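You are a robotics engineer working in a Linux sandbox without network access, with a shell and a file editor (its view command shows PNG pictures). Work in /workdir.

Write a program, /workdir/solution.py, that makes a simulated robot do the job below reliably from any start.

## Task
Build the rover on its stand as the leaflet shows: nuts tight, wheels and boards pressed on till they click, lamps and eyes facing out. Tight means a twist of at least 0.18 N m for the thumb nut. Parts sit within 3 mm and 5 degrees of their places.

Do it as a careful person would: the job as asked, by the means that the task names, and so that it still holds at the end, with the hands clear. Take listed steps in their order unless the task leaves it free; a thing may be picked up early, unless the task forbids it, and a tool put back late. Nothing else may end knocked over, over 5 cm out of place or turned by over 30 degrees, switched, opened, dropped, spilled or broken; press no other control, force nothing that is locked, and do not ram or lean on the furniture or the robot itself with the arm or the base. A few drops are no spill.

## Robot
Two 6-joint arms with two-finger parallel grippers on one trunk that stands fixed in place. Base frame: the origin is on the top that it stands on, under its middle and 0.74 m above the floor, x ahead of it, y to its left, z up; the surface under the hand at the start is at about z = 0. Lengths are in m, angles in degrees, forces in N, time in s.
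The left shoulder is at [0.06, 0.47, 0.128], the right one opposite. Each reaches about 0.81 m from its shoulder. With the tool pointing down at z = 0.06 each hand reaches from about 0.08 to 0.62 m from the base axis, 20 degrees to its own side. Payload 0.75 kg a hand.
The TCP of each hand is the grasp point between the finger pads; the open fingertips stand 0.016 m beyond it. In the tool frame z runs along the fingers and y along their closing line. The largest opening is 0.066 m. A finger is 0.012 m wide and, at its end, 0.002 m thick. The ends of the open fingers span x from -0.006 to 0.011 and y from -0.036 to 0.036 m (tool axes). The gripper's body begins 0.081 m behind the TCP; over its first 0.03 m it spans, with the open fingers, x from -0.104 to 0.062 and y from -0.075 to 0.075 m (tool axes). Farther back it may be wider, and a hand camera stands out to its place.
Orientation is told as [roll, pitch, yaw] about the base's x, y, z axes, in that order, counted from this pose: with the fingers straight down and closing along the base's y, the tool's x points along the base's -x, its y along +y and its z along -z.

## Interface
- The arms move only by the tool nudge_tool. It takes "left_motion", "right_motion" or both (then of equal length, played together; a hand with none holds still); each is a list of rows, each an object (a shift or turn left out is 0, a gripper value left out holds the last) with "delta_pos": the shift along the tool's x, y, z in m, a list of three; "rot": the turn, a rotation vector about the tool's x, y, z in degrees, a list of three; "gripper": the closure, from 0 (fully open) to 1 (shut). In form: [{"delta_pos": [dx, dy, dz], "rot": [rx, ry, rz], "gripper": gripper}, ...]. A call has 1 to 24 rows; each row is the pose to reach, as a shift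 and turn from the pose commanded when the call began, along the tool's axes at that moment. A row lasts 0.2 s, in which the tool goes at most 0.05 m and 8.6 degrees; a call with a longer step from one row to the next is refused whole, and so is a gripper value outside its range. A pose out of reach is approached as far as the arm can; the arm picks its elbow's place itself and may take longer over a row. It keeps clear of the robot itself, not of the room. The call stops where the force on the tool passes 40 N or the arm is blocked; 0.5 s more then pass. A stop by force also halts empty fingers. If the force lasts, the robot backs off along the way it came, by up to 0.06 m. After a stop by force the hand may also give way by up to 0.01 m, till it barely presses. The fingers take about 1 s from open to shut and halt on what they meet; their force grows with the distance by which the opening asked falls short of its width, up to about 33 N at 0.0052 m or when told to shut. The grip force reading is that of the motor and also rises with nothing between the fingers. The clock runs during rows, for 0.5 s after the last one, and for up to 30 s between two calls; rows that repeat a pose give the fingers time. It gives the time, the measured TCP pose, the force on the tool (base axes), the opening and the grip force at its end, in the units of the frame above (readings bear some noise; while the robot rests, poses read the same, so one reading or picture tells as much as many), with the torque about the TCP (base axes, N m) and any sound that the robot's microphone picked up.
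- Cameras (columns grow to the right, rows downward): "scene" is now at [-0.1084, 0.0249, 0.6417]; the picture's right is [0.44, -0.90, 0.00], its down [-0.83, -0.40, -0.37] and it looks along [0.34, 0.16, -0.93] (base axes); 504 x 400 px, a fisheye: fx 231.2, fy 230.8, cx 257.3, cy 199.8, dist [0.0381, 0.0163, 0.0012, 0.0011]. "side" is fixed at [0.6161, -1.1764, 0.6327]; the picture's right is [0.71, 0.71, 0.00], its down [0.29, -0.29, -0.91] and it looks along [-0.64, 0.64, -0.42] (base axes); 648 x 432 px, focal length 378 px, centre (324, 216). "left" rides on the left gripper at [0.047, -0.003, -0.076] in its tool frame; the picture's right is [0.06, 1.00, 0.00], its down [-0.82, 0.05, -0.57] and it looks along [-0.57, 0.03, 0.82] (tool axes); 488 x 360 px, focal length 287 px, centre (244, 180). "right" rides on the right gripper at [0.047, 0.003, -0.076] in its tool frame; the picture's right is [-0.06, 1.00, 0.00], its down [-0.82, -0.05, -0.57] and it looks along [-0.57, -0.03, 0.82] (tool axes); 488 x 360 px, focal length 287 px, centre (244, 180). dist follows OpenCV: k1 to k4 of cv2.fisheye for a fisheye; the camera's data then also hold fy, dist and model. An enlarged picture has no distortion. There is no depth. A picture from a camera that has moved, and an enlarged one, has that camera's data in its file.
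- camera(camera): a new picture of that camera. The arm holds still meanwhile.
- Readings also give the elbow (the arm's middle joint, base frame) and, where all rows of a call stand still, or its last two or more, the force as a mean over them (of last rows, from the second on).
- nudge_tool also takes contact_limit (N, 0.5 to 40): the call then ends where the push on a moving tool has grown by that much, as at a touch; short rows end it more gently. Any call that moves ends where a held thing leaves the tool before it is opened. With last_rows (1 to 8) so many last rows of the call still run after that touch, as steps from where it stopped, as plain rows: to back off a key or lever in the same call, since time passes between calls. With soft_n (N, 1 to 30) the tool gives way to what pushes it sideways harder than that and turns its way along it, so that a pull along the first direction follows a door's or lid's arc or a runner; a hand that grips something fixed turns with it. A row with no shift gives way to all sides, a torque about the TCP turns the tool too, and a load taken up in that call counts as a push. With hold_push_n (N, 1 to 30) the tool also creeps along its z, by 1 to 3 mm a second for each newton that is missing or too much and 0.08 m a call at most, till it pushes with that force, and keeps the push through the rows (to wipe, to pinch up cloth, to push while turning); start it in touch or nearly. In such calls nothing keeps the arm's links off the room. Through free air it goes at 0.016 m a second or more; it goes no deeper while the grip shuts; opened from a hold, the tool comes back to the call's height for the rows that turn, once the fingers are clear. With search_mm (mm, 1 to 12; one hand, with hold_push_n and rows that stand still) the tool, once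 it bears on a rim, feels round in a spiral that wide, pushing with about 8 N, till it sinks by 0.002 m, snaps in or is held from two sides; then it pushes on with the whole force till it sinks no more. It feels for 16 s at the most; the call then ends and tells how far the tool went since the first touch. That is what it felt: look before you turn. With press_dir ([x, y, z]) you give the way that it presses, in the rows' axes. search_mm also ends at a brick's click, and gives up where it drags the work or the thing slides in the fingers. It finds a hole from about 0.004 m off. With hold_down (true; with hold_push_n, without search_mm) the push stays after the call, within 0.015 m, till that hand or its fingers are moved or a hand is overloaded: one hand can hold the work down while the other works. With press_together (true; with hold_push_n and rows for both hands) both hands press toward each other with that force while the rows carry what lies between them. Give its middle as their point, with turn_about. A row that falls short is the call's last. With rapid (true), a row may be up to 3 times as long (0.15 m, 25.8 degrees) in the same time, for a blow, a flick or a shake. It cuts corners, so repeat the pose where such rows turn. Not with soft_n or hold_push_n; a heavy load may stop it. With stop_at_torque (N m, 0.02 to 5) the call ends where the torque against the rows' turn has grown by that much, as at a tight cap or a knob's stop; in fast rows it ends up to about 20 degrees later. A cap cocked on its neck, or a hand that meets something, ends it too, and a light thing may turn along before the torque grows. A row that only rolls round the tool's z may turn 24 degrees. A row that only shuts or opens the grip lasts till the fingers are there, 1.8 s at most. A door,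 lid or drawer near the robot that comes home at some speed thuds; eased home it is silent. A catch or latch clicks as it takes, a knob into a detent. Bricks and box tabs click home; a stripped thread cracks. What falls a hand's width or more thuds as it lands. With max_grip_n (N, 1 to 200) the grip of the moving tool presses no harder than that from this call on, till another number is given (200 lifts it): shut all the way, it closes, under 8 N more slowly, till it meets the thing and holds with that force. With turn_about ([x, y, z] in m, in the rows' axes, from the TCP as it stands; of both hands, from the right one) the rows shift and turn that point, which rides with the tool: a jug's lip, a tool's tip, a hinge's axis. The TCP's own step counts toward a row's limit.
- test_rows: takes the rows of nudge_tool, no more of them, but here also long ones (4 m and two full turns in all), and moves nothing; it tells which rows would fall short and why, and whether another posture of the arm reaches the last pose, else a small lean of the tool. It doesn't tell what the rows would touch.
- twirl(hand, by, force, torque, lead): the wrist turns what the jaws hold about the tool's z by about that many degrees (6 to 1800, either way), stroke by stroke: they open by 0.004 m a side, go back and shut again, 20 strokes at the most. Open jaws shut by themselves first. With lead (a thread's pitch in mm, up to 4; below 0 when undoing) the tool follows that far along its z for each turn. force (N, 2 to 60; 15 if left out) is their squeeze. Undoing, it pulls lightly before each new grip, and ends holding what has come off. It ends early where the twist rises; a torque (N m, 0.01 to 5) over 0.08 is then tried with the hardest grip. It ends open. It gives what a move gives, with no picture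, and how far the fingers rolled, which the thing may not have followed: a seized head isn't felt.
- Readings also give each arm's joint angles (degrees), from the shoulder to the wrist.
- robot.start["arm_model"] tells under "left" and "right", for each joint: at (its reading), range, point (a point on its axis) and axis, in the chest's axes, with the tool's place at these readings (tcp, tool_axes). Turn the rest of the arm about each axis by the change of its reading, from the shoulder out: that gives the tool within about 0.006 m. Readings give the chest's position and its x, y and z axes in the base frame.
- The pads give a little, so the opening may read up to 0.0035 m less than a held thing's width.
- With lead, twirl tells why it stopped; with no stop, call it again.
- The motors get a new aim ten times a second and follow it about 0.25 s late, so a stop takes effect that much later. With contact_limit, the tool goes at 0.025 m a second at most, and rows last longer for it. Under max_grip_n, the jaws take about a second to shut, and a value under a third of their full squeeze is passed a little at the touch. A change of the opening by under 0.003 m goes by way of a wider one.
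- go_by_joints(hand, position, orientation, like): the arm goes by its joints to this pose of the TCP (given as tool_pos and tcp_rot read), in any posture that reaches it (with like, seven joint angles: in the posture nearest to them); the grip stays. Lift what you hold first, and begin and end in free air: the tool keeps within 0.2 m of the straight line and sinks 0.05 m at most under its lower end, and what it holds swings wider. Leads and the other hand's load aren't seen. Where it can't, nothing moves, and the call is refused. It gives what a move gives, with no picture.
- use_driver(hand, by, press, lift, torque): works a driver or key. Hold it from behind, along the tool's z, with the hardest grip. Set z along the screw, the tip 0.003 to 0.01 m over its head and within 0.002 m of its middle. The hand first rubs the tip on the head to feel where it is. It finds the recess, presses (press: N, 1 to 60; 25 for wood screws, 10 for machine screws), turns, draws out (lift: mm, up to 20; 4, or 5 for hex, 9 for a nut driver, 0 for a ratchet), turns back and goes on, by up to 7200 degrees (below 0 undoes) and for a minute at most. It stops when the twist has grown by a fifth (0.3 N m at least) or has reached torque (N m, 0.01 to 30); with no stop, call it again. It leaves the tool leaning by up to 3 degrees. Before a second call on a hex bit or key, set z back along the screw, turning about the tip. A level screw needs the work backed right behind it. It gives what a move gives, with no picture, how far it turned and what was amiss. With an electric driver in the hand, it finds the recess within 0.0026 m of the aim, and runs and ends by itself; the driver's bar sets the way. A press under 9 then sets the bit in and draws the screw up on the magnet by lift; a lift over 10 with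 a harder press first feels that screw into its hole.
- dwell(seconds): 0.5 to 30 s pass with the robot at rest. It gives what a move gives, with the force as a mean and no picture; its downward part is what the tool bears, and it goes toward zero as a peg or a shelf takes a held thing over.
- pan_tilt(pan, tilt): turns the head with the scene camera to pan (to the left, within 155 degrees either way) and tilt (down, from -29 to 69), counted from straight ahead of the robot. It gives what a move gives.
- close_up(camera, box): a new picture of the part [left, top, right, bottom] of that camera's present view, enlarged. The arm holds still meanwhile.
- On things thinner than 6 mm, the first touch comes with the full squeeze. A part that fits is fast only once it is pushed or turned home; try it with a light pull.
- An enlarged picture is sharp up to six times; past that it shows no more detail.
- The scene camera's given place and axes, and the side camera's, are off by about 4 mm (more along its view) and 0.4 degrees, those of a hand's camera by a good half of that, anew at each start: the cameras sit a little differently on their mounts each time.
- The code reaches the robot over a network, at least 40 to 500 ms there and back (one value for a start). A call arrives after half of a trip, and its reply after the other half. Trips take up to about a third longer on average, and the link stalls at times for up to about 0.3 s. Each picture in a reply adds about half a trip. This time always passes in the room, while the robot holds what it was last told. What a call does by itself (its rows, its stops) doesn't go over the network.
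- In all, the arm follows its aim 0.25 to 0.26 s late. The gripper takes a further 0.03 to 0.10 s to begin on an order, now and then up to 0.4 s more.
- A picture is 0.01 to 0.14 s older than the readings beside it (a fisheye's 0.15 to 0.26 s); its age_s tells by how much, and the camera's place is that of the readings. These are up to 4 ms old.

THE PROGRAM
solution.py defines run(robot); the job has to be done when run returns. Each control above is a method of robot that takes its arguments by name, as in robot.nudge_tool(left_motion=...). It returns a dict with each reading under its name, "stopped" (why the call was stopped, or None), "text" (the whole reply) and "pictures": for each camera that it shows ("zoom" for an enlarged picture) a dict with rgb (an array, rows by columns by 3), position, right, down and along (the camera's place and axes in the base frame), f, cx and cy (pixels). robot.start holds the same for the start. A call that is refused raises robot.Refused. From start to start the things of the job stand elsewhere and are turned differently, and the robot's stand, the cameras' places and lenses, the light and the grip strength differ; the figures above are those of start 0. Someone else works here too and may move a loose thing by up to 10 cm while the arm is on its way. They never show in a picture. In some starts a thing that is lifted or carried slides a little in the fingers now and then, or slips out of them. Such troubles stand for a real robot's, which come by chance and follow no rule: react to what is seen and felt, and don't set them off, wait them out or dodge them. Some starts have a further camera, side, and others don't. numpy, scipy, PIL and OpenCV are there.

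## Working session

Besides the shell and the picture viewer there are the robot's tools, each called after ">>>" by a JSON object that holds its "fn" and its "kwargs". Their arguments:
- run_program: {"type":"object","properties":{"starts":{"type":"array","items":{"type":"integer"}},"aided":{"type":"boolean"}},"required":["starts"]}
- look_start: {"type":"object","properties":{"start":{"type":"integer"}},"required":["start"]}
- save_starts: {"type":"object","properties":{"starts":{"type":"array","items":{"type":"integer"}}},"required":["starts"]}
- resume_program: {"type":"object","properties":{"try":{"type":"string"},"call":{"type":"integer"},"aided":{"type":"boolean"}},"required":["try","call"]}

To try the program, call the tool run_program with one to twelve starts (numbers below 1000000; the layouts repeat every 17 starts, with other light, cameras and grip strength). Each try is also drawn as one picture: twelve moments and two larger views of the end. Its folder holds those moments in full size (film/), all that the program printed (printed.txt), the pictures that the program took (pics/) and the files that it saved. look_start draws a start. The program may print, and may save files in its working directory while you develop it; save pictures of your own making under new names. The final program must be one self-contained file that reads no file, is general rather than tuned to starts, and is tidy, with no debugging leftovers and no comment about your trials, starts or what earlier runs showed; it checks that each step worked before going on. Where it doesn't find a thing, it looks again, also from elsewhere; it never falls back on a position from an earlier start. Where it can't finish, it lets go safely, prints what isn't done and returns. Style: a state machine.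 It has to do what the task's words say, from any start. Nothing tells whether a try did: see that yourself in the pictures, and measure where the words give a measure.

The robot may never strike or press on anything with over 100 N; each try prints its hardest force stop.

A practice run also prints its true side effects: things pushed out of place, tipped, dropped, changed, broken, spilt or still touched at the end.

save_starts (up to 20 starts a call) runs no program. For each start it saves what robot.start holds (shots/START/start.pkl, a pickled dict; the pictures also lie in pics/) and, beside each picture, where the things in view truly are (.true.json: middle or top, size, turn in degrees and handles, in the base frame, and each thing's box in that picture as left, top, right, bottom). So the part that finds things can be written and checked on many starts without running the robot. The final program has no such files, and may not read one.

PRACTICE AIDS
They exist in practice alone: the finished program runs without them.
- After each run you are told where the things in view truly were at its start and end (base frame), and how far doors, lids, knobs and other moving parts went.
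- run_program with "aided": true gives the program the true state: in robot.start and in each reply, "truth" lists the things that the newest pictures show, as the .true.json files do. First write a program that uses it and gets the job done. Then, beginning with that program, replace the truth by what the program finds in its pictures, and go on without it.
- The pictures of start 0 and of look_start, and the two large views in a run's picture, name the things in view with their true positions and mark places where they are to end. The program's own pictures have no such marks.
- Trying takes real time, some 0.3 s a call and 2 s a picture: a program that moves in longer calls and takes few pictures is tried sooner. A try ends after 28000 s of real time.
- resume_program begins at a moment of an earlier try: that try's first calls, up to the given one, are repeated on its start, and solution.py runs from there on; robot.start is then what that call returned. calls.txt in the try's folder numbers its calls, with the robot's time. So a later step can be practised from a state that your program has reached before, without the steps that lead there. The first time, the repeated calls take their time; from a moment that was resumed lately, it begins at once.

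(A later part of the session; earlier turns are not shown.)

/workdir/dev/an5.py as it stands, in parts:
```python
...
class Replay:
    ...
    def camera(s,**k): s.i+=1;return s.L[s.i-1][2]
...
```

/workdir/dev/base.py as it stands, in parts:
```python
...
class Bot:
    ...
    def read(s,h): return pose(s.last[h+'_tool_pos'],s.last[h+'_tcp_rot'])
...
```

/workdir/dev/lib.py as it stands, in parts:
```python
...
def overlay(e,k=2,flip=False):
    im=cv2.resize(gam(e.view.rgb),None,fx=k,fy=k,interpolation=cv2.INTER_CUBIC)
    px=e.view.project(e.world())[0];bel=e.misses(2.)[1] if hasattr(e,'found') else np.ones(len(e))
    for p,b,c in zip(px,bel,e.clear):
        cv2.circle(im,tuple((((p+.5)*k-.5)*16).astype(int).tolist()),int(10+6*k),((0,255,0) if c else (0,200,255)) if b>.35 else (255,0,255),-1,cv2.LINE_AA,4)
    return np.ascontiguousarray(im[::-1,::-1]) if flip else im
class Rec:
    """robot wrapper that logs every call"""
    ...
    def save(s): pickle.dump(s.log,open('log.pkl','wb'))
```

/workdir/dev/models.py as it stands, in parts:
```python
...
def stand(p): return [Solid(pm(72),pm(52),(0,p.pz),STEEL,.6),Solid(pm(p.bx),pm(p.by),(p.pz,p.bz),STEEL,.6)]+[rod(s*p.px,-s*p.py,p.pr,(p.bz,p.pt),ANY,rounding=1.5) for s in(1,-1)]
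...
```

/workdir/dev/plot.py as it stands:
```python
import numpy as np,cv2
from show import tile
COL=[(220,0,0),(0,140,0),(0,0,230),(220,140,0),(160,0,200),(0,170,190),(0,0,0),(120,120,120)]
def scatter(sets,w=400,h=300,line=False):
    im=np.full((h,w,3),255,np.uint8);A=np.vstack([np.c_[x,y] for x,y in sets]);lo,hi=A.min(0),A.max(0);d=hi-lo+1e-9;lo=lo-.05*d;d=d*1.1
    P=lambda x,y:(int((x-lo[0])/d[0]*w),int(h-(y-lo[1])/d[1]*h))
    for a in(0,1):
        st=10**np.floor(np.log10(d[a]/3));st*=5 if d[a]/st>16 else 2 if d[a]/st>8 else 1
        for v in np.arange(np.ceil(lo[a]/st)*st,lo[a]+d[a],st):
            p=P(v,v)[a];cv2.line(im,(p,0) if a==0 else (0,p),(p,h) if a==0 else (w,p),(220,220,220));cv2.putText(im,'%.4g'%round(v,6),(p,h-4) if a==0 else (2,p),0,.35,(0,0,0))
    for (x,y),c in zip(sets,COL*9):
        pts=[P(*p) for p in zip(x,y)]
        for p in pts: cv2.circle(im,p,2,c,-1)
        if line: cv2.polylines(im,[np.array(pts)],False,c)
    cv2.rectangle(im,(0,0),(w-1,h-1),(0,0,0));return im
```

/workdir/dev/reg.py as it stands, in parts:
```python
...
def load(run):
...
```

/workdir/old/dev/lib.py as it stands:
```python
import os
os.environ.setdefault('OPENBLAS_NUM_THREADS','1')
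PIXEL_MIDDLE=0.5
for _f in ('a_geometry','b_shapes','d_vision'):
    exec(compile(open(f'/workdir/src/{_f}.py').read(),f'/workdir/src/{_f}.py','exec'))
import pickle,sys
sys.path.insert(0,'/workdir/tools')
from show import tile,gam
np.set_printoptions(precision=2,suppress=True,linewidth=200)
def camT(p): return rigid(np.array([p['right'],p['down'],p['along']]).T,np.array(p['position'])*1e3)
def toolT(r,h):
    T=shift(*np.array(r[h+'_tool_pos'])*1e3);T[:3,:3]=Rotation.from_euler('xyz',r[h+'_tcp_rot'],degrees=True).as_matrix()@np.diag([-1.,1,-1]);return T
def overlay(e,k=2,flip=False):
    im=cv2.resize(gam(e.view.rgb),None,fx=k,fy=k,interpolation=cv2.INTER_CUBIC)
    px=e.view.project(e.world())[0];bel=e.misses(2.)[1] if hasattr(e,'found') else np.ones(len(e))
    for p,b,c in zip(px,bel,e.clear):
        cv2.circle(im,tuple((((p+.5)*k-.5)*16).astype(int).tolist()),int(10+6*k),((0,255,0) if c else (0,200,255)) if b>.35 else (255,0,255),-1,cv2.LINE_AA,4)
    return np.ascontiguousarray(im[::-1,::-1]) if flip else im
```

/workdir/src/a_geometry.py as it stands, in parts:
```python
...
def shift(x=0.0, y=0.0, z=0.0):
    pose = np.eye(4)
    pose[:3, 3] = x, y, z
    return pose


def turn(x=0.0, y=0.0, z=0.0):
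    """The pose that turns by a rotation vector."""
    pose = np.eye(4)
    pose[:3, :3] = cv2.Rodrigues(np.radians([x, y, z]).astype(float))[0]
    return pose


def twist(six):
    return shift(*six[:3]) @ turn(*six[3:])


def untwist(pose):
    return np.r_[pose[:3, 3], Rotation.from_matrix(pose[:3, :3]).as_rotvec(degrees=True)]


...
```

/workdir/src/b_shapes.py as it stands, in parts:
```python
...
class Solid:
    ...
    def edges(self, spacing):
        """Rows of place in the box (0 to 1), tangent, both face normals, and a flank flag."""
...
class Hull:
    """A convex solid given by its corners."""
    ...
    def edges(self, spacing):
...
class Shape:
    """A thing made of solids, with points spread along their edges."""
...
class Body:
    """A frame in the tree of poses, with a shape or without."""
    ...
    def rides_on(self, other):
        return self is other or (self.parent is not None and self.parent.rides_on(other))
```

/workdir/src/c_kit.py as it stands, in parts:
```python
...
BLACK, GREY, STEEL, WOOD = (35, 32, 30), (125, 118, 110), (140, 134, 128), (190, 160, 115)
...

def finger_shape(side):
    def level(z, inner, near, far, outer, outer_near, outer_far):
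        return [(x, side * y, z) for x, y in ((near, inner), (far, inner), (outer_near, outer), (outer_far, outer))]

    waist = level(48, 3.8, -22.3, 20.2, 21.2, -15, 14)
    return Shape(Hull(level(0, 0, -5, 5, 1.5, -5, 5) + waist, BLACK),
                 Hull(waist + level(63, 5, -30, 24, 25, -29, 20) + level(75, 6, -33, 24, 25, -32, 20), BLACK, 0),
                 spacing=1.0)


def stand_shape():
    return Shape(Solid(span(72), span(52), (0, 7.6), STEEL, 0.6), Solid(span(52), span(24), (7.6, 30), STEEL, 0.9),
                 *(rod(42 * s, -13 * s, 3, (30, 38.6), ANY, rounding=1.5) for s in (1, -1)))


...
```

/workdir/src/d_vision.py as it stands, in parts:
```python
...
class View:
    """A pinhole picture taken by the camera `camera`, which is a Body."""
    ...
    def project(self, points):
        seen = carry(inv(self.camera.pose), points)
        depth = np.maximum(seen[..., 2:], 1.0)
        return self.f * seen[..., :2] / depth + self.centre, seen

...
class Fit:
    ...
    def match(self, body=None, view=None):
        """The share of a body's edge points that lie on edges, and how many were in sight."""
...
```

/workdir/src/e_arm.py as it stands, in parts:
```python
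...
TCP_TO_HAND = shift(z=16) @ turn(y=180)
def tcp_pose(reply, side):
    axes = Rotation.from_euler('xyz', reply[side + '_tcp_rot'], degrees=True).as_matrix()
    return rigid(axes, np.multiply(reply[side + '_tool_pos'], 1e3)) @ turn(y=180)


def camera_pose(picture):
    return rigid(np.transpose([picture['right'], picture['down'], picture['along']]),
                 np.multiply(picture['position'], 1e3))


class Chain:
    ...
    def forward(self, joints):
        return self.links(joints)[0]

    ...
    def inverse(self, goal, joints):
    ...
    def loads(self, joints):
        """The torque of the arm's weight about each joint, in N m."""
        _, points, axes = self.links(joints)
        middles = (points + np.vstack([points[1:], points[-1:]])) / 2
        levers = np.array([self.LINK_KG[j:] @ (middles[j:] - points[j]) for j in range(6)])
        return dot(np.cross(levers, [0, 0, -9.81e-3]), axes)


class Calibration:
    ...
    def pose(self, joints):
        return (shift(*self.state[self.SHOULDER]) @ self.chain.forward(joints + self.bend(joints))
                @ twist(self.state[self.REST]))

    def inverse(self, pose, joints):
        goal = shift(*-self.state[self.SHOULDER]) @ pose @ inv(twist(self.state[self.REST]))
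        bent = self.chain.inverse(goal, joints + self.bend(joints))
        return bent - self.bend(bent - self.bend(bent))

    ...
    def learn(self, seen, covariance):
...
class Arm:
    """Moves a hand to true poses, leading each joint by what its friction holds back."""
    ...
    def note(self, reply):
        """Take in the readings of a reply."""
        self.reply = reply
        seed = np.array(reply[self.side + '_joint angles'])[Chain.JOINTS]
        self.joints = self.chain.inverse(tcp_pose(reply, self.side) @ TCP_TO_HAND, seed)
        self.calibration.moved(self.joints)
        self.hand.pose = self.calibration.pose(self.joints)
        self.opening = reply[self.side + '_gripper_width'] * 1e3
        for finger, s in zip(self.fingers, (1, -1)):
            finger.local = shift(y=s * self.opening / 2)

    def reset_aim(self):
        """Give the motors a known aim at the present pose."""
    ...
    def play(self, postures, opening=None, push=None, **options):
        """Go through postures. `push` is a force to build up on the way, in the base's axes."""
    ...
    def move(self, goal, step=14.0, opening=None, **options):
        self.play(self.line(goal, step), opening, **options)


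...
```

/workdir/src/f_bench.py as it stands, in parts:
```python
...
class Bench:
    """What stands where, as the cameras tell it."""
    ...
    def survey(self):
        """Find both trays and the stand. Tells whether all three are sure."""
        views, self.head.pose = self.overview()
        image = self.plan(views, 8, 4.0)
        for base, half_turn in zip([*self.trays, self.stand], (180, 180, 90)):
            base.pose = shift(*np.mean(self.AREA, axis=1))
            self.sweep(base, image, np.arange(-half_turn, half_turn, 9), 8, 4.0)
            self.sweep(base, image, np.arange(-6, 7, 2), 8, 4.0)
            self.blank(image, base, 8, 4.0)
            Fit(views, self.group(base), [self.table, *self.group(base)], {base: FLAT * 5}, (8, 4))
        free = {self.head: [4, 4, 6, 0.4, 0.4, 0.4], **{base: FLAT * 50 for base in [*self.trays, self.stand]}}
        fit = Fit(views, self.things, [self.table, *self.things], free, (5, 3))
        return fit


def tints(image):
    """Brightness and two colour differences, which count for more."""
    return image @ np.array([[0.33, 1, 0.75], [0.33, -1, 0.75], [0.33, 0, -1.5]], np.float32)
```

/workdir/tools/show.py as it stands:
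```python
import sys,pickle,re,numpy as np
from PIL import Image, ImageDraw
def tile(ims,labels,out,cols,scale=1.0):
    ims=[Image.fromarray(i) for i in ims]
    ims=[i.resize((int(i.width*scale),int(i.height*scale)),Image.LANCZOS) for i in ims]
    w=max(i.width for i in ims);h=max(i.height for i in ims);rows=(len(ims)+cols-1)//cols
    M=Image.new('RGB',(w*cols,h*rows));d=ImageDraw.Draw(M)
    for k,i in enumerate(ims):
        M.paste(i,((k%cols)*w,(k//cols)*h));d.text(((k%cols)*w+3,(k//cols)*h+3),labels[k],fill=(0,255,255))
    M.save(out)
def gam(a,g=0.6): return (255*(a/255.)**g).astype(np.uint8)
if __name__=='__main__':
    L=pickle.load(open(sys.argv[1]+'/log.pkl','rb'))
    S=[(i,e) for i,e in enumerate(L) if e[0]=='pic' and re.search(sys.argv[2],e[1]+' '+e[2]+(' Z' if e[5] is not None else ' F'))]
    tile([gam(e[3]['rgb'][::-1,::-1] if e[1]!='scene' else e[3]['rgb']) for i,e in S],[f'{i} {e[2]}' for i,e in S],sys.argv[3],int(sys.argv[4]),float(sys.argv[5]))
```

View /workdir/tmp/a.png

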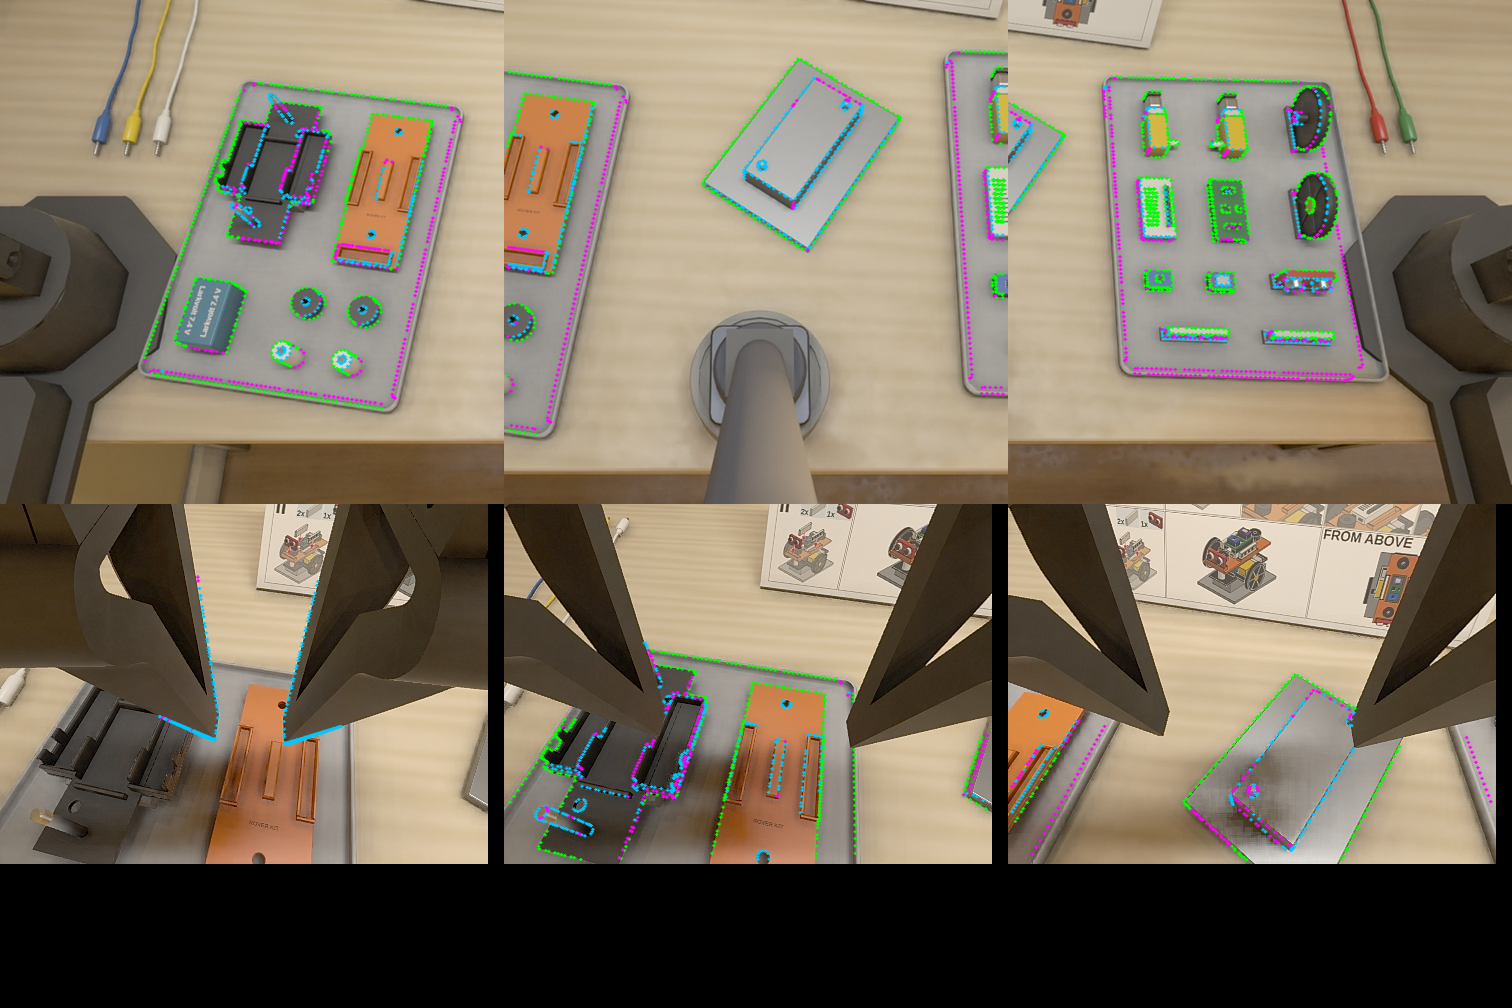

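```bash
cd /workdir; python3 - <<'E'
s=open('src/f_bench.py').read()
s=s.replace('''        return fit


def tints''','''        return fit

    def scene(self):
        return [self.table, *self.things, *(finger for arm in self.arms for finger in arm.fingers)]

    def views(self, arm, point=None, zoom=2.2):
        """A picture from a hand's camera, and an enlarged one around `point`."""
        wide = self.robot.camera(camera=arm.side)['pictures'][arm.side]
        views = [View(wide, arm.camera)]
        if point is not None:
            half = (views[0].centre + 0.5) / zoom
            middle = np.clip(views[0].project(point)[0], half, half * (2 * zoom - 1))
            box = [int(v) for v in (*(middle - half), *(middle + half))]
            picture = self.robot.close_up(camera=arm.side, box=box)['pictures']['zoom']
            views.append(View(picture, Body('zoom', arm.camera, inv(camera_pose(wide)) @ camera_pose(picture))))
        return views

    def locate(self, views, bodies, mover, doubt, guesses, slide, good=0.72):
        """Fit `mover` from each guess in turn till one is good, and keep the best."""
        first, scene, best = mover.local, self.scene(), None
        for guess in guesses:
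            mover.local = first @ guess
            fit = Fit(views[:1], bodies, scene, {mover: doubt}, (12, 6, 4) if slide > 20 else (6, 4), slide)
            if best is None or fit.match()[0] > best[0]:
                best = fit.match()[0], mover.local
            if best[0] > good:
                break
        mover.local = best[1]
        return Fit(views, bodies, scene, {mover: doubt}, (5, 3))

    def locate_hand(self, arm, views):
        """Correct where a hand is from the things that its camera sees."""
        doubt = 1.5 * arm.calibration.doubt() + [0.5, 0.5, 0.5, 0.05, 0.05, 0.1]
        guesses = [twist(doubt * [0, 0, up, 0, 0, round]) for up in (0, 0.6, -0.6) for round in (0, 0.8, -0.8)]
        resting = [thing for thing in self.things if not thing.rides_on(arm.hand)]
        fit = self.locate(views, resting, arm.hand, doubt, guesses, np.clip(3 * doubt[:3].max(), 12, 50))
        share, seen = fit.match()
        if share > 0.6:
            arm.calibration.learn(arm.hand.pose, 3 * fit.covariance)
        arm.note(arm.reply)
        return share > 0.6

    def locate_camera(self, arm, views):
        """Correct how a camera sits on its hand from the fingers in its picture."""
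        fit = Fit(views, arm.fingers, arm.fingers, {arm.camera: [3, 3, 3, 0.2, 0.2, 0.2]}, (14, 8, 4, 3), slide=20)
        return fit.match()[0] > 0.6


def tints''')
open('src/f_bench.py','w').write(s)
s=open('src/e_arm.py').read()
s=s.replace('''        self.joints = self.chain.inverse(tcp_pose(reply, self.side) @ TCP_TO_HAND, seed)
''','''        pose, jacobian = self.chain.jacobian(seed)
        weights = 1 / np.array([0.12, 0.12, 0.12, 0.04, 0.04, 0.04])
        miss, jacobian = untwist(inv(pose) @ tcp_pose(reply, self.side) @ TCP_TO_HAND) * weights, jacobian.T * weights
        self.joints = seed + np.linalg.solve(jacobian @ jacobian.T + np.eye(6) / 0.04 ** 2, jacobian @ miss)
''')
open('src/e_arm.py','w').write(s)
E
cat > solution.py <<'E'
import sys; sys.path.insert(0,'/workdir/dev')
from lib import *
def run(robot):
    R=Rec(robot);out=[];t0=time.time();n=int(os.getcwd().split('start')[-1])
    try:
        arms=[Arm(R,s) for s in('left','right')];B=Bench(R,arms)
        R.pan_tilt(pan=0,tilt=68);B.survey()
        for a,s in zip(arms,(1,-1)):
            def look(tag): R.tag=(a.side,tag);ok=B.locate_hand(a,B.views(a,a.hand.pose[:3,3]));out.append((a.side,tag,ok,a.hand.pose,a.camera.local,a.joints,a.opening,len(R.log),B.stand.pose,[t.pose for t in B.trays]))
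            a.reset_aim()
            a.move(shift(150,s*220,130),15,opening=24);B.locate_camera(a,B.views(a));a.play([a.joints]*4,opening=66);look('tray')
            if n==1:
                def test(P):
                    back=TCP_TO_HAND@inv(a.chain.forward(a.aim));st=[untwist(back@p@inv(TCP_TO_HAND)) for p in(shift(z=80)@P,P)]
                    return R.test_rows(**{a.side+'_motion':[{'delta_pos':(x[:3]/1e3).tolist(),'rot':x[3:].tolist()} for x in st]})['text']
                txt=[]
                for x,z in((10,12),(60,20),(125,42)):
                    for y in(300,320,335,350,365):
                        for yaw in(0,90,-90): txt.append((x,y*s,yaw,test(shift(x,y*s,z)@turn(z=yaw))))
                pickle.dump(txt,open(a.side+'_test.pkl','wb'))
            S=B.stand.pose
            a.move(S@shift(0,0,120),15);look('stand')
            for yaw in(0,-45,45,0): a.move(S@shift(0,0,75)@turn(z=yaw),15);look('roll')
            for w in(56,46,36,26,16,6): a.play([a.joints]*4,opening=w);look('open')
            for w in(40,20):
                a.move(S@shift(0,0,42),5,opening=w);look('near');a.move(S@shift(0,0,25),2);look('touch')
            a.move(S@shift(0,0,120),15,opening=66);a.move(shift(250,s*330,200),15)
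    finally:
        R.save();pickle.dump(out,open('out.pkl','wb'));print('real',time.time()-t0,'sim',arms[1].reply['clock'],[o[2]*1 for o in out])
E
```

```text
(no output)
```

>>> {"fn": "run_program", "kwargs": {"starts": [1,2,6], "aided": true}}

```text
start 1: the program ran to its end; ended at 128 s after 205 calls; force stops 0; side effects: none; picture: runs/010_start1/film.png
truly, at the start (base frame, m): build stand middle [0.176, -0.01, 0.02], turned -86.0 degrees; rover chassis middle [0.186, 0.279, 0.04], turned -99.0 degrees; battery pack middle [0.047, 0.317, 0.019], turned -99.0 degrees; rover deck middle [0.168, 0.177, 0.019], turned -99.0 degrees; range finder middle [0.077, -0.324, 0.018], turned -81.0 degrees; drive motor middle [0.226, -0.247, 0.015], turned 9.0 degrees; deck spacer middle [0.011, 0.244, 0.021], turned -99.0 degrees; light bar middle [0.015, -0.232, 0.013], turned -171.0 degrees; drive motor middle [0.216, -0.186, 0.015], turned 9.0 degrees; deck spacer middle [0.003, 0.192, 0.021], turned -99.0 degrees; light bar middle [0.029, -0.321, 0.013], turned -171.0 degrees; drive wheel middle [0.147, -0.33, 0.034], turned 9.0 degrees; drive wheel middle [0.236, -0.316, 0.034], turned 9.0 degrees; thumb nut middle [0.059, 0.236, 0.011], turned -99.0 degrees; thumb nut middle [0.051, 0.185, 0.011], turned -99.0 degrees; computer module middle [0.128, -0.19, 0.012], turned -81.0 degrees
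truly, at the end (base frame, m): build stand middle [0.176, -0.01, 0.02], turned -86.0 degrees; rover chassis middle [0.186, 0.279, 0.04], turned -99.0 degrees; battery pack middle [0.047, 0.317, 0.019], turned -99.0 degrees; rover deck middle [0.168, 0.177, 0.019], turned -99.0 degrees; range finder middle [0.077, -0.324, 0.018], turned -81.0 degrees; drive motor middle [0.226, -0.247, 0.015], turned 9.0 degrees; deck spacer middle [0.011, 0.244, 0.021], turned -99.0 degrees; light bar middle [0.015, -0.232, 0.013], turned -171.0 degrees; drive motor middle [0.216, -0.186, 0.015], turned 9.0 degrees; deck spacer middle [0.003, 0.192, 0.021], turned -99.0 degrees; light bar middle [0.029, -0.321, 0.013], turned -171.0 degrees; drive wheel middle [0.147, -0.33, 0.034], turned 9.0 degrees; drive wheel middle [0.236, -0.316, 0.034], turned 9.0 degrees; thumb nut middle [0.059, 0.236, 0.011], turned -99.0 degrees; thumb nut middle [0.051, 0.185, 0.011], turned -99.0 degrees; computer module middle [0.128, -0.19, 0.012], turned -81.0 degrees
real 189.37483263015747 sim 127.5 [np.int64(1), np.int64(1), np.int64(1), np.int64(1), np.int64(1), np.int64(1), np.int64(1), np.int64(1), np.int64(1), np.int64(1), np.int64(1), np.int64(1), np.int64(1), np.int64(1), np.int64(1), np.int64(1), np.int64(1), np.int64(1), np.int64(1), np.int64(1), np.int64(1), np.int64(1), np.int64(1), np.int64(1), np.int64(1), np.int64(1), np.int64(1), np.int64(1), np.int64(1), np.int64(1), np.int64(1), np.int64(1)]

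start 2: the program ran to its end; ended at 169 s after 114 calls; force stops 0; side effects: none; picture: runs/010_start2/film.png
truly, at the start (base frame, m): build stand middle [0.192, 0.02, 0.02], turned -79.0 degrees; rover chassis middle [0.194, 0.277, 0.04], turned -86.0 degrees; battery pack middle [0.05, 0.285, 0.019], turned -86.0 degrees; rover deck middle [0.199, 0.174, 0.019], turned -86.0 degrees; range finder middle [0.075, -0.316, 0.018], turned -93.0 degrees; drive motor middle [0.235, -0.271, 0.015], turned -3.0 degrees; deck spacer middle [0.031, 0.205, 0.021], turned -86.0 degrees; light bar middle [0.032, -0.214, 0.013], turned 177.0 degrees; drive motor middle [0.238, -0.209, 0.015], turned -3.0 degrees; deck spacer middle [0.034, 0.153, 0.021], turned -86.0 degrees; light bar middle [0.028, -0.304, 0.013], turned 177.0 degrees; drive wheel middle [0.142, -0.336, 0.034], turned -3.0 degrees; drive wheel middle [0.232, -0.34, 0.034], turned -3.0 degrees; thumb nut middle [0.079, 0.209, 0.011], turned -86.0 degrees; thumb nut middle [0.082, 0.157, 0.011], turned -86.0 degrees; computer module middle [0.151, -0.195, 0.012], turned -93.0 degrees
truly, at the end (base frame, m): build stand middle [0.192, 0.02, 0.02], turned -79.0 degrees; rover chassis middle [0.194, 0.277, 0.04], turned -86.0 degrees; battery pack middle [0.05, 0.285, 0.019], turned -86.0 degrees; rover deck middle [0.199, 0.174, 0.019], turned -86.0 degrees; range finder middle [0.075, -0.316, 0.018], turned -93.0 degrees; drive motor middle [0.235, -0.271, 0.015], turned -3.0 degrees; deck spacer middle [0.031, 0.205, 0.021], turned -86.0 degrees; light bar middle [0.032, -0.214, 0.013], turned 177.0 degrees; drive motor middle [0.238, -0.209, 0.015], turned -3.0 degrees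; deck spacer middle [0.034, 0.153, 0.021], turned -86.0 degrees; light bar middle [0.028, -0.304, 0.013], turned 177.0 degrees; drive wheel middle [0.142, -0.336, 0.034], turned -3.0 degrees; drive wheel middle [0.232, -0.34, 0.034], turned -3.0 degrees; thumb nut middle [0.079, 0.209, 0.011], turned -86.0 degrees; thumb nut middle [0.082, 0.157, 0.011], turned -86.0 degrees; computer module middle [0.151, -0.195, 0.012], turned -93.0 degrees
real 203.7002408504486 sim 168.6 [np.int64(1), np.int64(1), np.int64(1), np.int64(1), np.int64(1), np.int64(1), np.int64(1), np.int64(1), np.int64(1), np.int64(1), np.int64(1), np.int64(1), np.int64(1), np.int64(1), np.int64(1), np.int64(1), np.int64(1), np.int64(1), np.int64(1), np.int64(1), np.int64(1), np.int64(1), np.int64(1), np.int64(1), np.int64(1), np.int64(1), np.int64(1), np.int64(1), np.int64(1), np.int64(1), np.int64(1), np.int64(1)]

start 6: the program ran to its end; ended at 119 s after 115 calls; force stops 0; side effects: none; picture: runs/010_start6/film.png
truly, at the start (base frame, m): build stand middle [0.159, 0.02, 0.02], turned -71.0 degrees; rover chassis middle [0.193, 0.276, 0.04], turned -88.0 degrees; battery pack middle [0.049, 0.287, 0.019], turned -88.0 degrees; rover deck middle [0.195, 0.173, 0.019], turned -88.0 degrees; range finder middle [0.057, -0.309, 0.018], turned -99.0 degrees; drive motor middle [0.222, -0.283, 0.015], turned -9.0 degrees; deck spacer middle [0.028, 0.209, 0.021], turned -88.0 degrees; light bar middle [0.026, -0.202, 0.013], turned 171.0 degrees; drive motor middle [0.232, -0.222, 0.015], turned -9.0 degrees; deck spacer middle [0.03, 0.157, 0.021], turned -88.0 degrees; light bar middle [0.011, -0.291, 0.013], turned 171.0 degrees; drive wheel middle [0.121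, -0.336, 0.034], turned -9.0 degrees; drive wheel middle [0.209, -0.352, 0.034], turned -9.0 degrees; thumb nut middle [0.076, 0.21, 0.011], turned -88.0 degrees; thumb nut middle [0.078, 0.159, 0.011], turned -88.0 degrees; computer module middle [0.146, -0.198, 0.012], turned -99.0 degrees
truly, at the end (base frame, m): build stand middle [0.159, 0.02, 0.02], turned -71.0 degrees; rover chassis middle [0.193, 0.276, 0.04], turned -88.0 degrees; battery pack middle [0.049, 0.287, 0.019], turned -88.0 degrees; rover deck middle [0.195, 0.173, 0.019], turned -88.0 degrees; range finder middle [0.057, -0.309, 0.018], turned -99.0 degrees; drive motor middle [0.222, -0.283, 0.015], turned -9.0 degrees; deck spacer middle [0.028, 0.209, 0.021], turned -88.0 degrees; light bar middle [0.026, -0.202, 0.013], turned 171.0 degrees; drive motor middle [0.232, -0.222, 0.015], turned -9.0 degrees; deck spacer middle [0.03, 0.157, 0.021], turned -88.0 degrees; light bar middle [0.011, -0.291, 0.013], turned 171.0 degrees; drive wheel middle [0.121, -0.336, 0.034], turned -9.0 degrees; drive wheel middle [0.209, -0.352, 0.034], turned -9.0 degrees; thumb nut middle [0.076, 0.21, 0.011], turned -88.0 degrees; thumb nut middle [0.078, 0.159, 0.011], turned -88.0 degrees; computer module middle [0.146, -0.198, 0.012], turned -99.0 degrees
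real 160.21473169326782 sim 118.9 [np.int64(1), np.int64(1), np.int64(1), np.int64(1), np.int64(1), np.int64(1), np.int64(1), np.int64(1), np.int64(1), np.int64(1), np.int64(1), np.int64(1), np.int64(1), np.int64(1), np.int64(1), np.int64(1), np.int64(1), np.int64(1), np.int64(1), np.int64(1), np.int64(1), np.int64(1), np.int64(1), np.int64(1), np.int64(1), np.int64(1), np.int64(1), np.int64(1), np.int64(1), np.int64(1), np.int64(1), np.int64(1)]
```

```bash
cd /workdir/dev; cat > an6.py <<'E'
from lib import *
for h in('left','right'):
    T=pickle.load(open(f'/workdir/runs/010_start1/{h}_test.pkl','rb'));d={}
    for x,y,yaw,t in T: d.setdefault(t[:260],[]).append((x,y,yaw))
    for k,v in list(d.items())[:9]: print(h,v if len(v)<12 else len(v),repr(k))
ims=[];lab=[]
for st in(1,2,6):
    O=pickle.load(open(f'/workdir/runs/010_start{st}/out.pkl','rb'));L=pickle.load(open(f'/workdir/runs/010_start{st}/log.pkl','rb'))
    class R: start=L[0][2]
    for h in('left','right'):
        a=Arm(R,h);m0=a.camera.local;X=[o for o in O if o[0]==h]
        print(st,h,'mount',(X[0][4]-m0)[:3,3],'touch z',[round(o[3][2,3],2) for o in X if o[1]=='touch'],'near',[untwist(inv(o[8])@o[3]).round(1) for o in X if o[1]=='near'])
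        row=[]
        for o in X:
            if o[1] not in('open','stand'): continue
            w,z=L[o[7]-2][2]['pictures'][h],L[o[7]-1][2]['pictures']['zoom'];a.note(L[o[7]-3][2]);a.camera.local=o[4]
            V=[View(w,a.camera),View(z,Body('z',a.camera,inv(camera_pose(w))@camera_pose(z)))]
            g=Fit(V,a.fingers,a.fingers,{f:[1,2,1,.01,.01,.01] for f in a.fingers},(8,4,3))
            row.append(np.r_[a.opening,a.fingers[0].local[1,3]-a.fingers[1].local[1,3]-a.opening,(a.fingers[0].local+a.fingers[1].local)[:3,3]/2,g.match()[0]])
            if st==1 and h=='right' and len(row) in(1,4,6): ims.append(overlay(g.edges[1],1,True));lab.append('')
        if st==1: print(np.array(row).T)
        if st==1 and h=='right':
            for o in X[-3:]: ims.append(gam(L[o[7]-1][2]['pictures']['zoom']['rgb'][::-1,::-1]));lab.append(o[1])
tile(ims,lab,'/workdir/tmp/a.png',3)
E
python3 an6.py | sed 's/array//g; s/np.float64//g'
```

```text
left 15 'every row is in reach'
left [(10, 300, 90)] 'left hand would fall short: row 1, 2 (row 1: joint 6 at its end (1 is at the shoulder); short by 0.026 m and 13.0 degrees; another posture of the arm reaches the last pose)'
left [(10, 320, 0)] "left hand would fall short: row 2 (row 2: the arm would meet the robot's body; short by 0.057 m and 0.0 degrees; no clear posture reaches the last pose from here; it does with the tool turned by [30.0, 0.0, 0.0] degrees about the base axes)"
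left [(10, 320, 90)] 'left hand would fall short: row 1, 2 (row 1: joint 6 at its end (1 is at the shoulder); short by 0.029 m and 14.0 degrees; another posture of the arm reaches the last pose)'
left [(10, 335, 0), (10, 350, 0), (10, 365, 0), (10, 365, -90)] "left hand would fall short: row 2 (row 2: the arm would meet the robot's body; short by 0.08 m and 0.0 degrees; no clear posture reaches the last pose from here)"
left [(10, 335, 90)] 'left hand would fall short: row 1, 2 (row 1: joint 6 at its end (1 is at the shoulder); short by 0.031 m and 14.0 degrees; no clear posture reaches the last pose from here; it does with the tool turned by [11.0, 11.0, 0.0] degrees about the base axes)'
left [(10, 335, -90)] "left hand would fall short: row 2 (row 2: the arm would meet the robot's body; short by 0.016 m and 0.0 degrees; no clear posture reaches the last pose from here; it does with the tool turned by [11.0, 11.0, 0.0] degrees about the base axes)"
left [(10, 350, 90)] 'left hand would fall short: row 1, 2 (row 1: joint 6 at its end (1 is at the shoulder); short by 0.034 m and 15.0 degrees; no clear posture reaches the last pose from here; it does with the tool turned by [21.0, 21.0, 0.0] degrees about the base axes)'
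left [(10, 350, -90)] "left hand would fall short: row 2 (row 2: the arm would meet the robot's body; short by 0.076 m and 0.0 degrees; no clear posture reaches the last pose from here)"
right [(10, -300, 0)] "right hand would fall short: row 2 (row 2: the arm would meet the robot's body; short by 0.027 m and 0.0 degrees; no clear posture reaches the last pose from here; it does with the tool turned by [-15.0, 0.0, 0.0] degrees about the base axes)"
right [(10, -300, 90), (10, -320, 90), (60, -300, 90), (60, -320, 90), (125, -300, 0), (125, -300, 90), (125, -300, -90), (125, -320, 90), (125, -320, -90), (125, -335, 90), (125, -335, -90)] 'every row is in reach'
right [(10, -300, -90)] 'right hand would fall short: row 1, 2 (row 1: joint 6 at its end (1 is at the shoulder); short by 0.027 m and 13.0 degrees; another posture of the arm reaches the last pose)'
right [(10, -320, 0)] "right hand would fall short: row 2 (row 2: the arm would meet the robot's body; short by 0.063 m and 0.0 degrees; no clear posture reaches the last pose from here; it does with the tool turned by [-30.0, 0.0, 0.0] degrees about the base axes)"
right [(10, -320, -90)] 'right hand would fall short: row 1, 2 (row 1: joint 6 at its end (1 is at the shoulder); short by 0.03 m and 14.0 degrees; another posture of the arm reaches the last pose)'
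right [(10, -335, 0), (10, -350, 0)] "right hand would fall short: row 2 (row 2: the arm would meet the robot's body; short by 0.08 m and 0.0 degrees; no clear posture reaches the last pose from here)"
right [(10, -335, 90)] "right hand would fall short: row 2 (row 2: the arm would meet the robot's body; short by 0.017 m and 0.0 degrees; no clear posture reaches the last pose from here; it does with the tool turned by [-11.0, -11.0, 0.0] degrees about the base axes)"
right [(10, -335, -90)] 'right hand would fall short: row 1, 2 (row 1: joint 6 at its end (1 is at the shoulder); short by 0.032 m and 14.0 degrees; no clear posture reaches the last pose from here; it does with the tool turned by [-11.0, -11.0, 0.0] degrees about the base axes)'
right [(10, -350, 90)] "right hand would fall short: row 2 (row 2: the arm would meet the robot's body; short by 0.078 m and 0.0 degrees; no clear posture reaches the last pose from here)"
1 left mount [ 4.32  1.69 -1.37] touch z [(33.3), (33.16)] near [([ 0.7,  0.5, 40.6,  0.2, -0.2,  0.1]), ([ 0.8,  2.4, 36.8,  0.5, -0. ,  0.1])]
[[66.1  56.1  45.8  36.   26.3  16.    6.  ]
 [-1.69 -1.23 -0.58 -0.49 -0.58 -0.15  0.23]
 [ 0.03  0.21  0.3   0.31  0.15 -0.19 -0.2 ]
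 [-0.08 -0.02 -0.02 -0.03 -0.03 -0.07 -0.07]
 [-0.21 -0.09 -0.05 -0.01 -0.06 -0.22 -0.12]
 [ 0.69  0.7   0.69  0.73  0.83  0.89  0.68]]
1 right mount [ 4.66  0.33 -4.58] touch z [(31.2), (30.95)] near [([-0.1, -0.3, 41.1, -0.4,  0.2,  0.2]), ([ 0.4, -0.7, 39.7, -0.1, -0.1, -0.2])]
[[65.8  55.5  46.2  36.2  25.9  16.2   6.  ]
 [-0.08  0.43 -0.06  0.03  0.33  0.07  0.24]
 [ 0.04  0.15  0.29  0.32  0.16 -0.07 -0.23]
 [-0.06 -0.1  -0.09 -0.06 -0.11 -0.09 -0.01]
 [-0.23 -0.08 -0.05  0.03 -0.03 -0.09 -0.17]
 [ 0.71  0.69  0.68  0.67  0.77  0.82  0.78]]
2 left mount [3.32 0.04 1.6 ] touch z [(31.98), (32.13)] near [([-0.7,  1. , 41.4,  0.3, -0. , -0. ]), ([ 1.1,  0.6, 40. ,  0.1, -0.1,  0.2])]
2 right mount [ 1.96 -0.67  2.63] touch z [(32.19), (32.19)] near [([-0.6, -0.4, 39.4, -0.2,  0.1,  0. ]), ([-0.1, -0.4, 39.4, -0.3,  0.2, -0. ])]
6 left mount [ 7.8  -0.93 -4.03] touch z [(32.94), (32.84)] near [([ 0.2,  0.6, 41. ,  0.2, -0.1,  0.1]), ([ 0.2,  0.4, 39.4,  0.1, -0. , -0. ])]
6 right mount [ 4.55 -0.6  -4.38] touch z [(31.98), (31.88)] near [([ 1.1, -0.6, 39.6, -0.1, -0.2,  0.1]), ([ 0.5, -1.3, 38.6, -0.3,  0.3, -0. ])]
```

View /workdir/tmp/a.png

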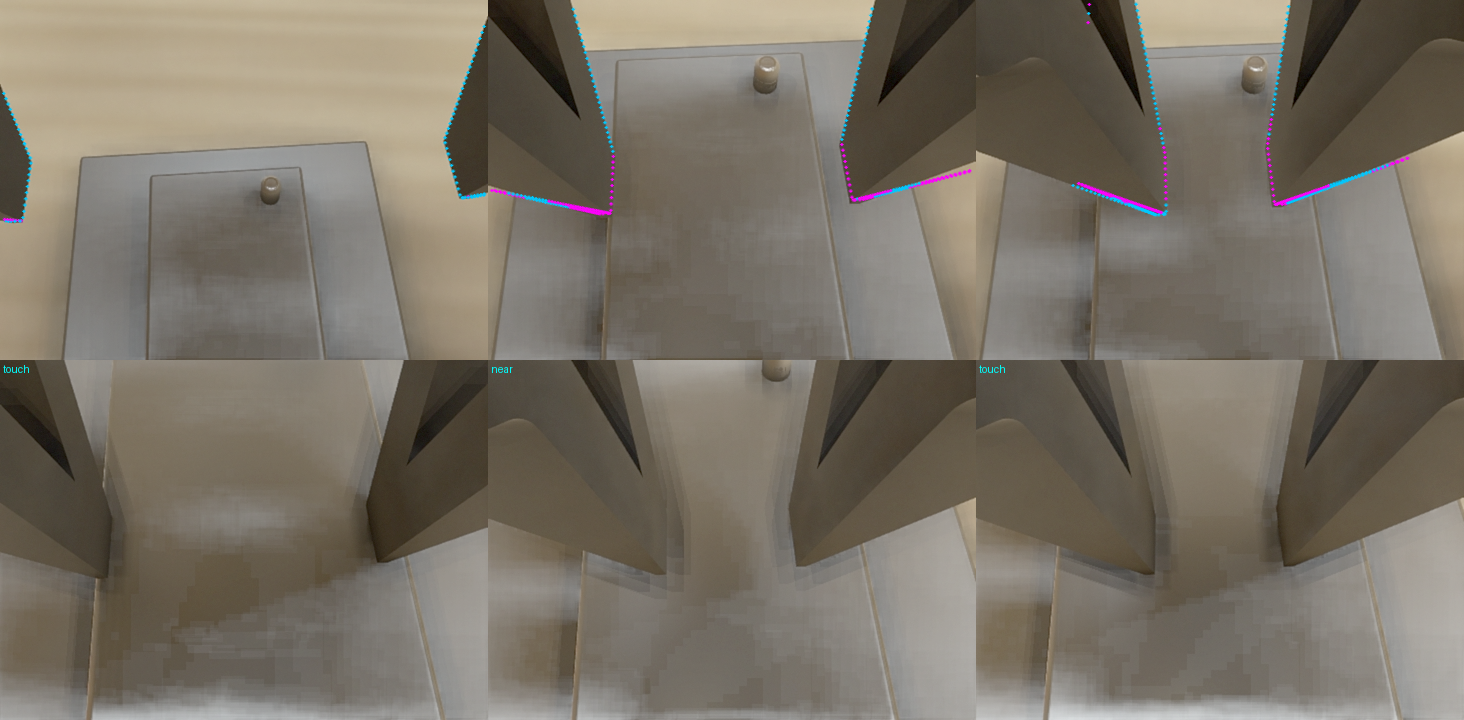

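```bash
cd /workdir; python3 - <<'E'
s=open('src/c_kit.py').read()
a=s.index('def finger_shape');b=s.index('def stand_shape')
s=s[:a]+'''def finger_shape(side):
    def level(z, bulge=0.0):
        inner, outer = 0.078 * z, min(1.55 + 0.41 * z, 25)
        return [(x, side * y, z) for x, y in ((-5.05 - 0.36 * z - bulge / 4, inner), (5.05 + 0.315 * z, inner),
                                              (-5.05 - 0.21 * z - bulge, outer), (5.05 + 0.19 * z, outer))]

    return Shape(Hull(level(0) + level(32), BLACK), Hull(level(32) + level(48), BLACK, 0),
                 Hull(level(48) + level(63, 11) + level(75, 11), BLACK, 0), spacing=1.0)


'''+s[b:]
open('src/c_kit.py','w').write(s)
s=open('src/e_arm.py').read()
s=s.replace("finger.local = shift(y=s * self.opening / 2)","finger.local = shift(y=s * self.opening * 0.506)")
open('src/e_arm.py','w').write(s)
E
cd dev; cat > an7.py <<'E'
from lib import *
from scipy.optimize import least_squares
for h in('left','right'):
    T=pickle.load(open(f'/workdir/runs/010_start1/{h}_test.pkl','rb'))
    for yaw in(0,90,-90): print(h,yaw,[''.join('.' if 'every' in t else 'j' if 'another posture' in t else 'X' for x,y,w,t in T if x==X and w==yaw) for X in(10,60,125)])
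for st in(1,2,6):
    O=pickle.load(open(f'/workdir/runs/010_start{st}/out.pkl','rb'));L=pickle.load(open(f'/workdir/runs/010_start{st}/log.pkl','rb'))
    class R: start=L[0][2]
    for h in('left','right'):
        a=Arm(R,h);m0=a.camera.local;X=[o for o in O if o[0]==h];ms=[]
        for o in X[1::-1]:
            w,z=L[o[7]-2][2]['pictures'][h],L[o[7]-1][2]['pictures']['zoom'];r=dict(L[o[7]-3][2]);r[h+'_gripper_width']=.066;a.note(r);a.camera.local=m0
            V=[View(w,a.camera),View(z,Body('z',a.camera,inv(camera_pose(w))@camera_pose(z)))]
            g=Fit(V[:1],a.fingers,a.fingers,{a.camera:[3,3,3,.01,.01,.2]},(14,8,4),slide=20);g=Fit(V,a.fingers,a.fingers,{a.camera:[3,3,3,.05,.05,.2]},(6,4,3));ms.append(np.r_[(a.camera.local-m0)[:3,3],g.match()[0]])
        H=lambda o:o[3]@o[4]@inv(a.camera.local)
        def res(x):
            a.calibration.state[:15]=x[:15]
            return np.r_[np.concatenate([untwist(inv(a.calibration.pose(o[5])@shift(*x[15:],0))@H(o))*[1,1,1,4,4,4] for o in X[:6]]),x[:15]/np.sqrt(np.diag(a.calibration.covariance))[:15]*.3]
        o=least_squares(res,np.zeros(17))
        print(st,h,*ms,'touch',[H(o)[2,3].round(2) for o in X if o[1]=='touch'],'tip',o.x[15:],'rms',o.fun[:36].std().round(2),'sag',o.x[7:9])
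        print('     q2 lag/load',[(a.chain.loads(o[5])[1:3].round(1)) for o in X[:2]])
E
python3 an7.py | sed 's/array//g; s/np.float64//g'
cat > an8.py <<'E'
from lib import *
from plot import *
import itertools
D=[]
for f in glob.glob('/workdir/runs/0[01][80]_start*/log.pkl'):
    L=pickle.load(open(f,'rb'))
    class R: start=L[0][2]
    for h in('left','right'):
        a=Arm(R,h);C=None
        for n,k,r,tag in L:
            if n=='go_by_joints' and k['hand']==h: C=tcp_pose({h+'_tool_pos':k['position'],h+'_tcp_rot':k['orientation']},h);a.note(r)
            if n=='nudge_tool' and h+'_motion' in k:
                rows=k[h+'_motion'];P=[C@twist(np.r_[np.array(w['delta_pos'])*1e3,w['rot']]) for w in rows];C=P[-1];a.note(r)
                if len(rows)>9:
                    q=a.chain.inverse(C@TCP_TO_HAND,a.joints);q4=a.chain.inverse(P[-5]@TCP_TO_HAND,a.joints);D.append((q-a.joints,q-q4,a.chain.loads(q)))
D=np.array(D);ims=[]
for j in(1,2,4):
    S=[(D[m,2,j],D[m,0,j]) for m in(D[:,1,j]>.8,D[:,1,j]<-.8)];ims.append(scatter(S));print(j,[np.polyfit(*s,1) for s in S])
tile(ims,['q2','q3','q5'],'/workdir/tmp/a.png',3)
E
python3 an8.py
```

```text
left 0 ['.XXXX', '.XXXX', '..XXX']
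left 90 ['jjXXX', 'XXXXX', '...XX']
left -90 ['..XXX', '...XX', '...XX']
right 0 ['XXXXX', 'XXXXX', '.jXXX']
right 90 ['..XXX', '..XXX', '...XX']
right -90 ['jjXXX', 'XXXXX', '...XX']
1 left [3.02 1.88 2.82 0.82] [2.99 1.9  2.89 0.79] touch [(29.23), (29.09)] tip [-2.52  0.03] rms 0.2 sag [0.02 0.09]
     q2 lag/load [([3. , 3.5]), ([7.2, 3.6])]
1 right [ 4.1   0.44 -2.62  0.8 ] [ 3.99  0.42 -2.47  0.74] touch [(29.18), (28.92)] tip [-2.53  0.15] rms 0.22 sag [-0.09 -0.02]
     q2 lag/load [([3. , 3.5]), ([6.8, 3.6])]
2 left [2.26 0.02 4.66 0.82] [ 1.97 -0.03  2.95  0.67] touch [(30.72), (30.87)] tip [-2.3  -0.15] rms 0.19 sag [-0.   -0.04]
     q2 lag/load [([3. , 3.5]), ([6.8, 3.5])]
2 right [ 0.77 -0.74  5.96  0.84] [ 0.79 -0.66  6.09  0.85] touch [(28.84), (28.85)] tip [-2.56 -0.01] rms 0.22 sag [0.04 0.01]
     q2 lag/load [([3. , 3.5]), ([7.5, 3.6])]
6 left [ 6.32 -0.91 -0.7   0.72] [ 6.51 -1.05 -0.4   0.72] touch [(29.37), (29.27)] tip [-2.33 -0.07] rms 0.19 sag [-0.03  0.12]
     q2 lag/load [([3. , 3.5]), ([6.6, 3.6])]
6 right [ 3.86 -0.58 -1.5   0.79] [ 3.87 -0.6  -1.49  0.79] touch [(29.22), (29.12)] tip [-2.57  0.05] rms 0.12 sag [ 0.   -0.01]
     q2 lag/load [([3. , 3.5]), ([7.3, 3.6])]
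1 [array([-0.05,  0.08]), array([-0.24, -0.33])]
2 [array([-0.36,  1.29]), array([-0.06, -0.65])]
4 [array([-3.03,  0.21]), array([-1.15, -0.3 ])]
```

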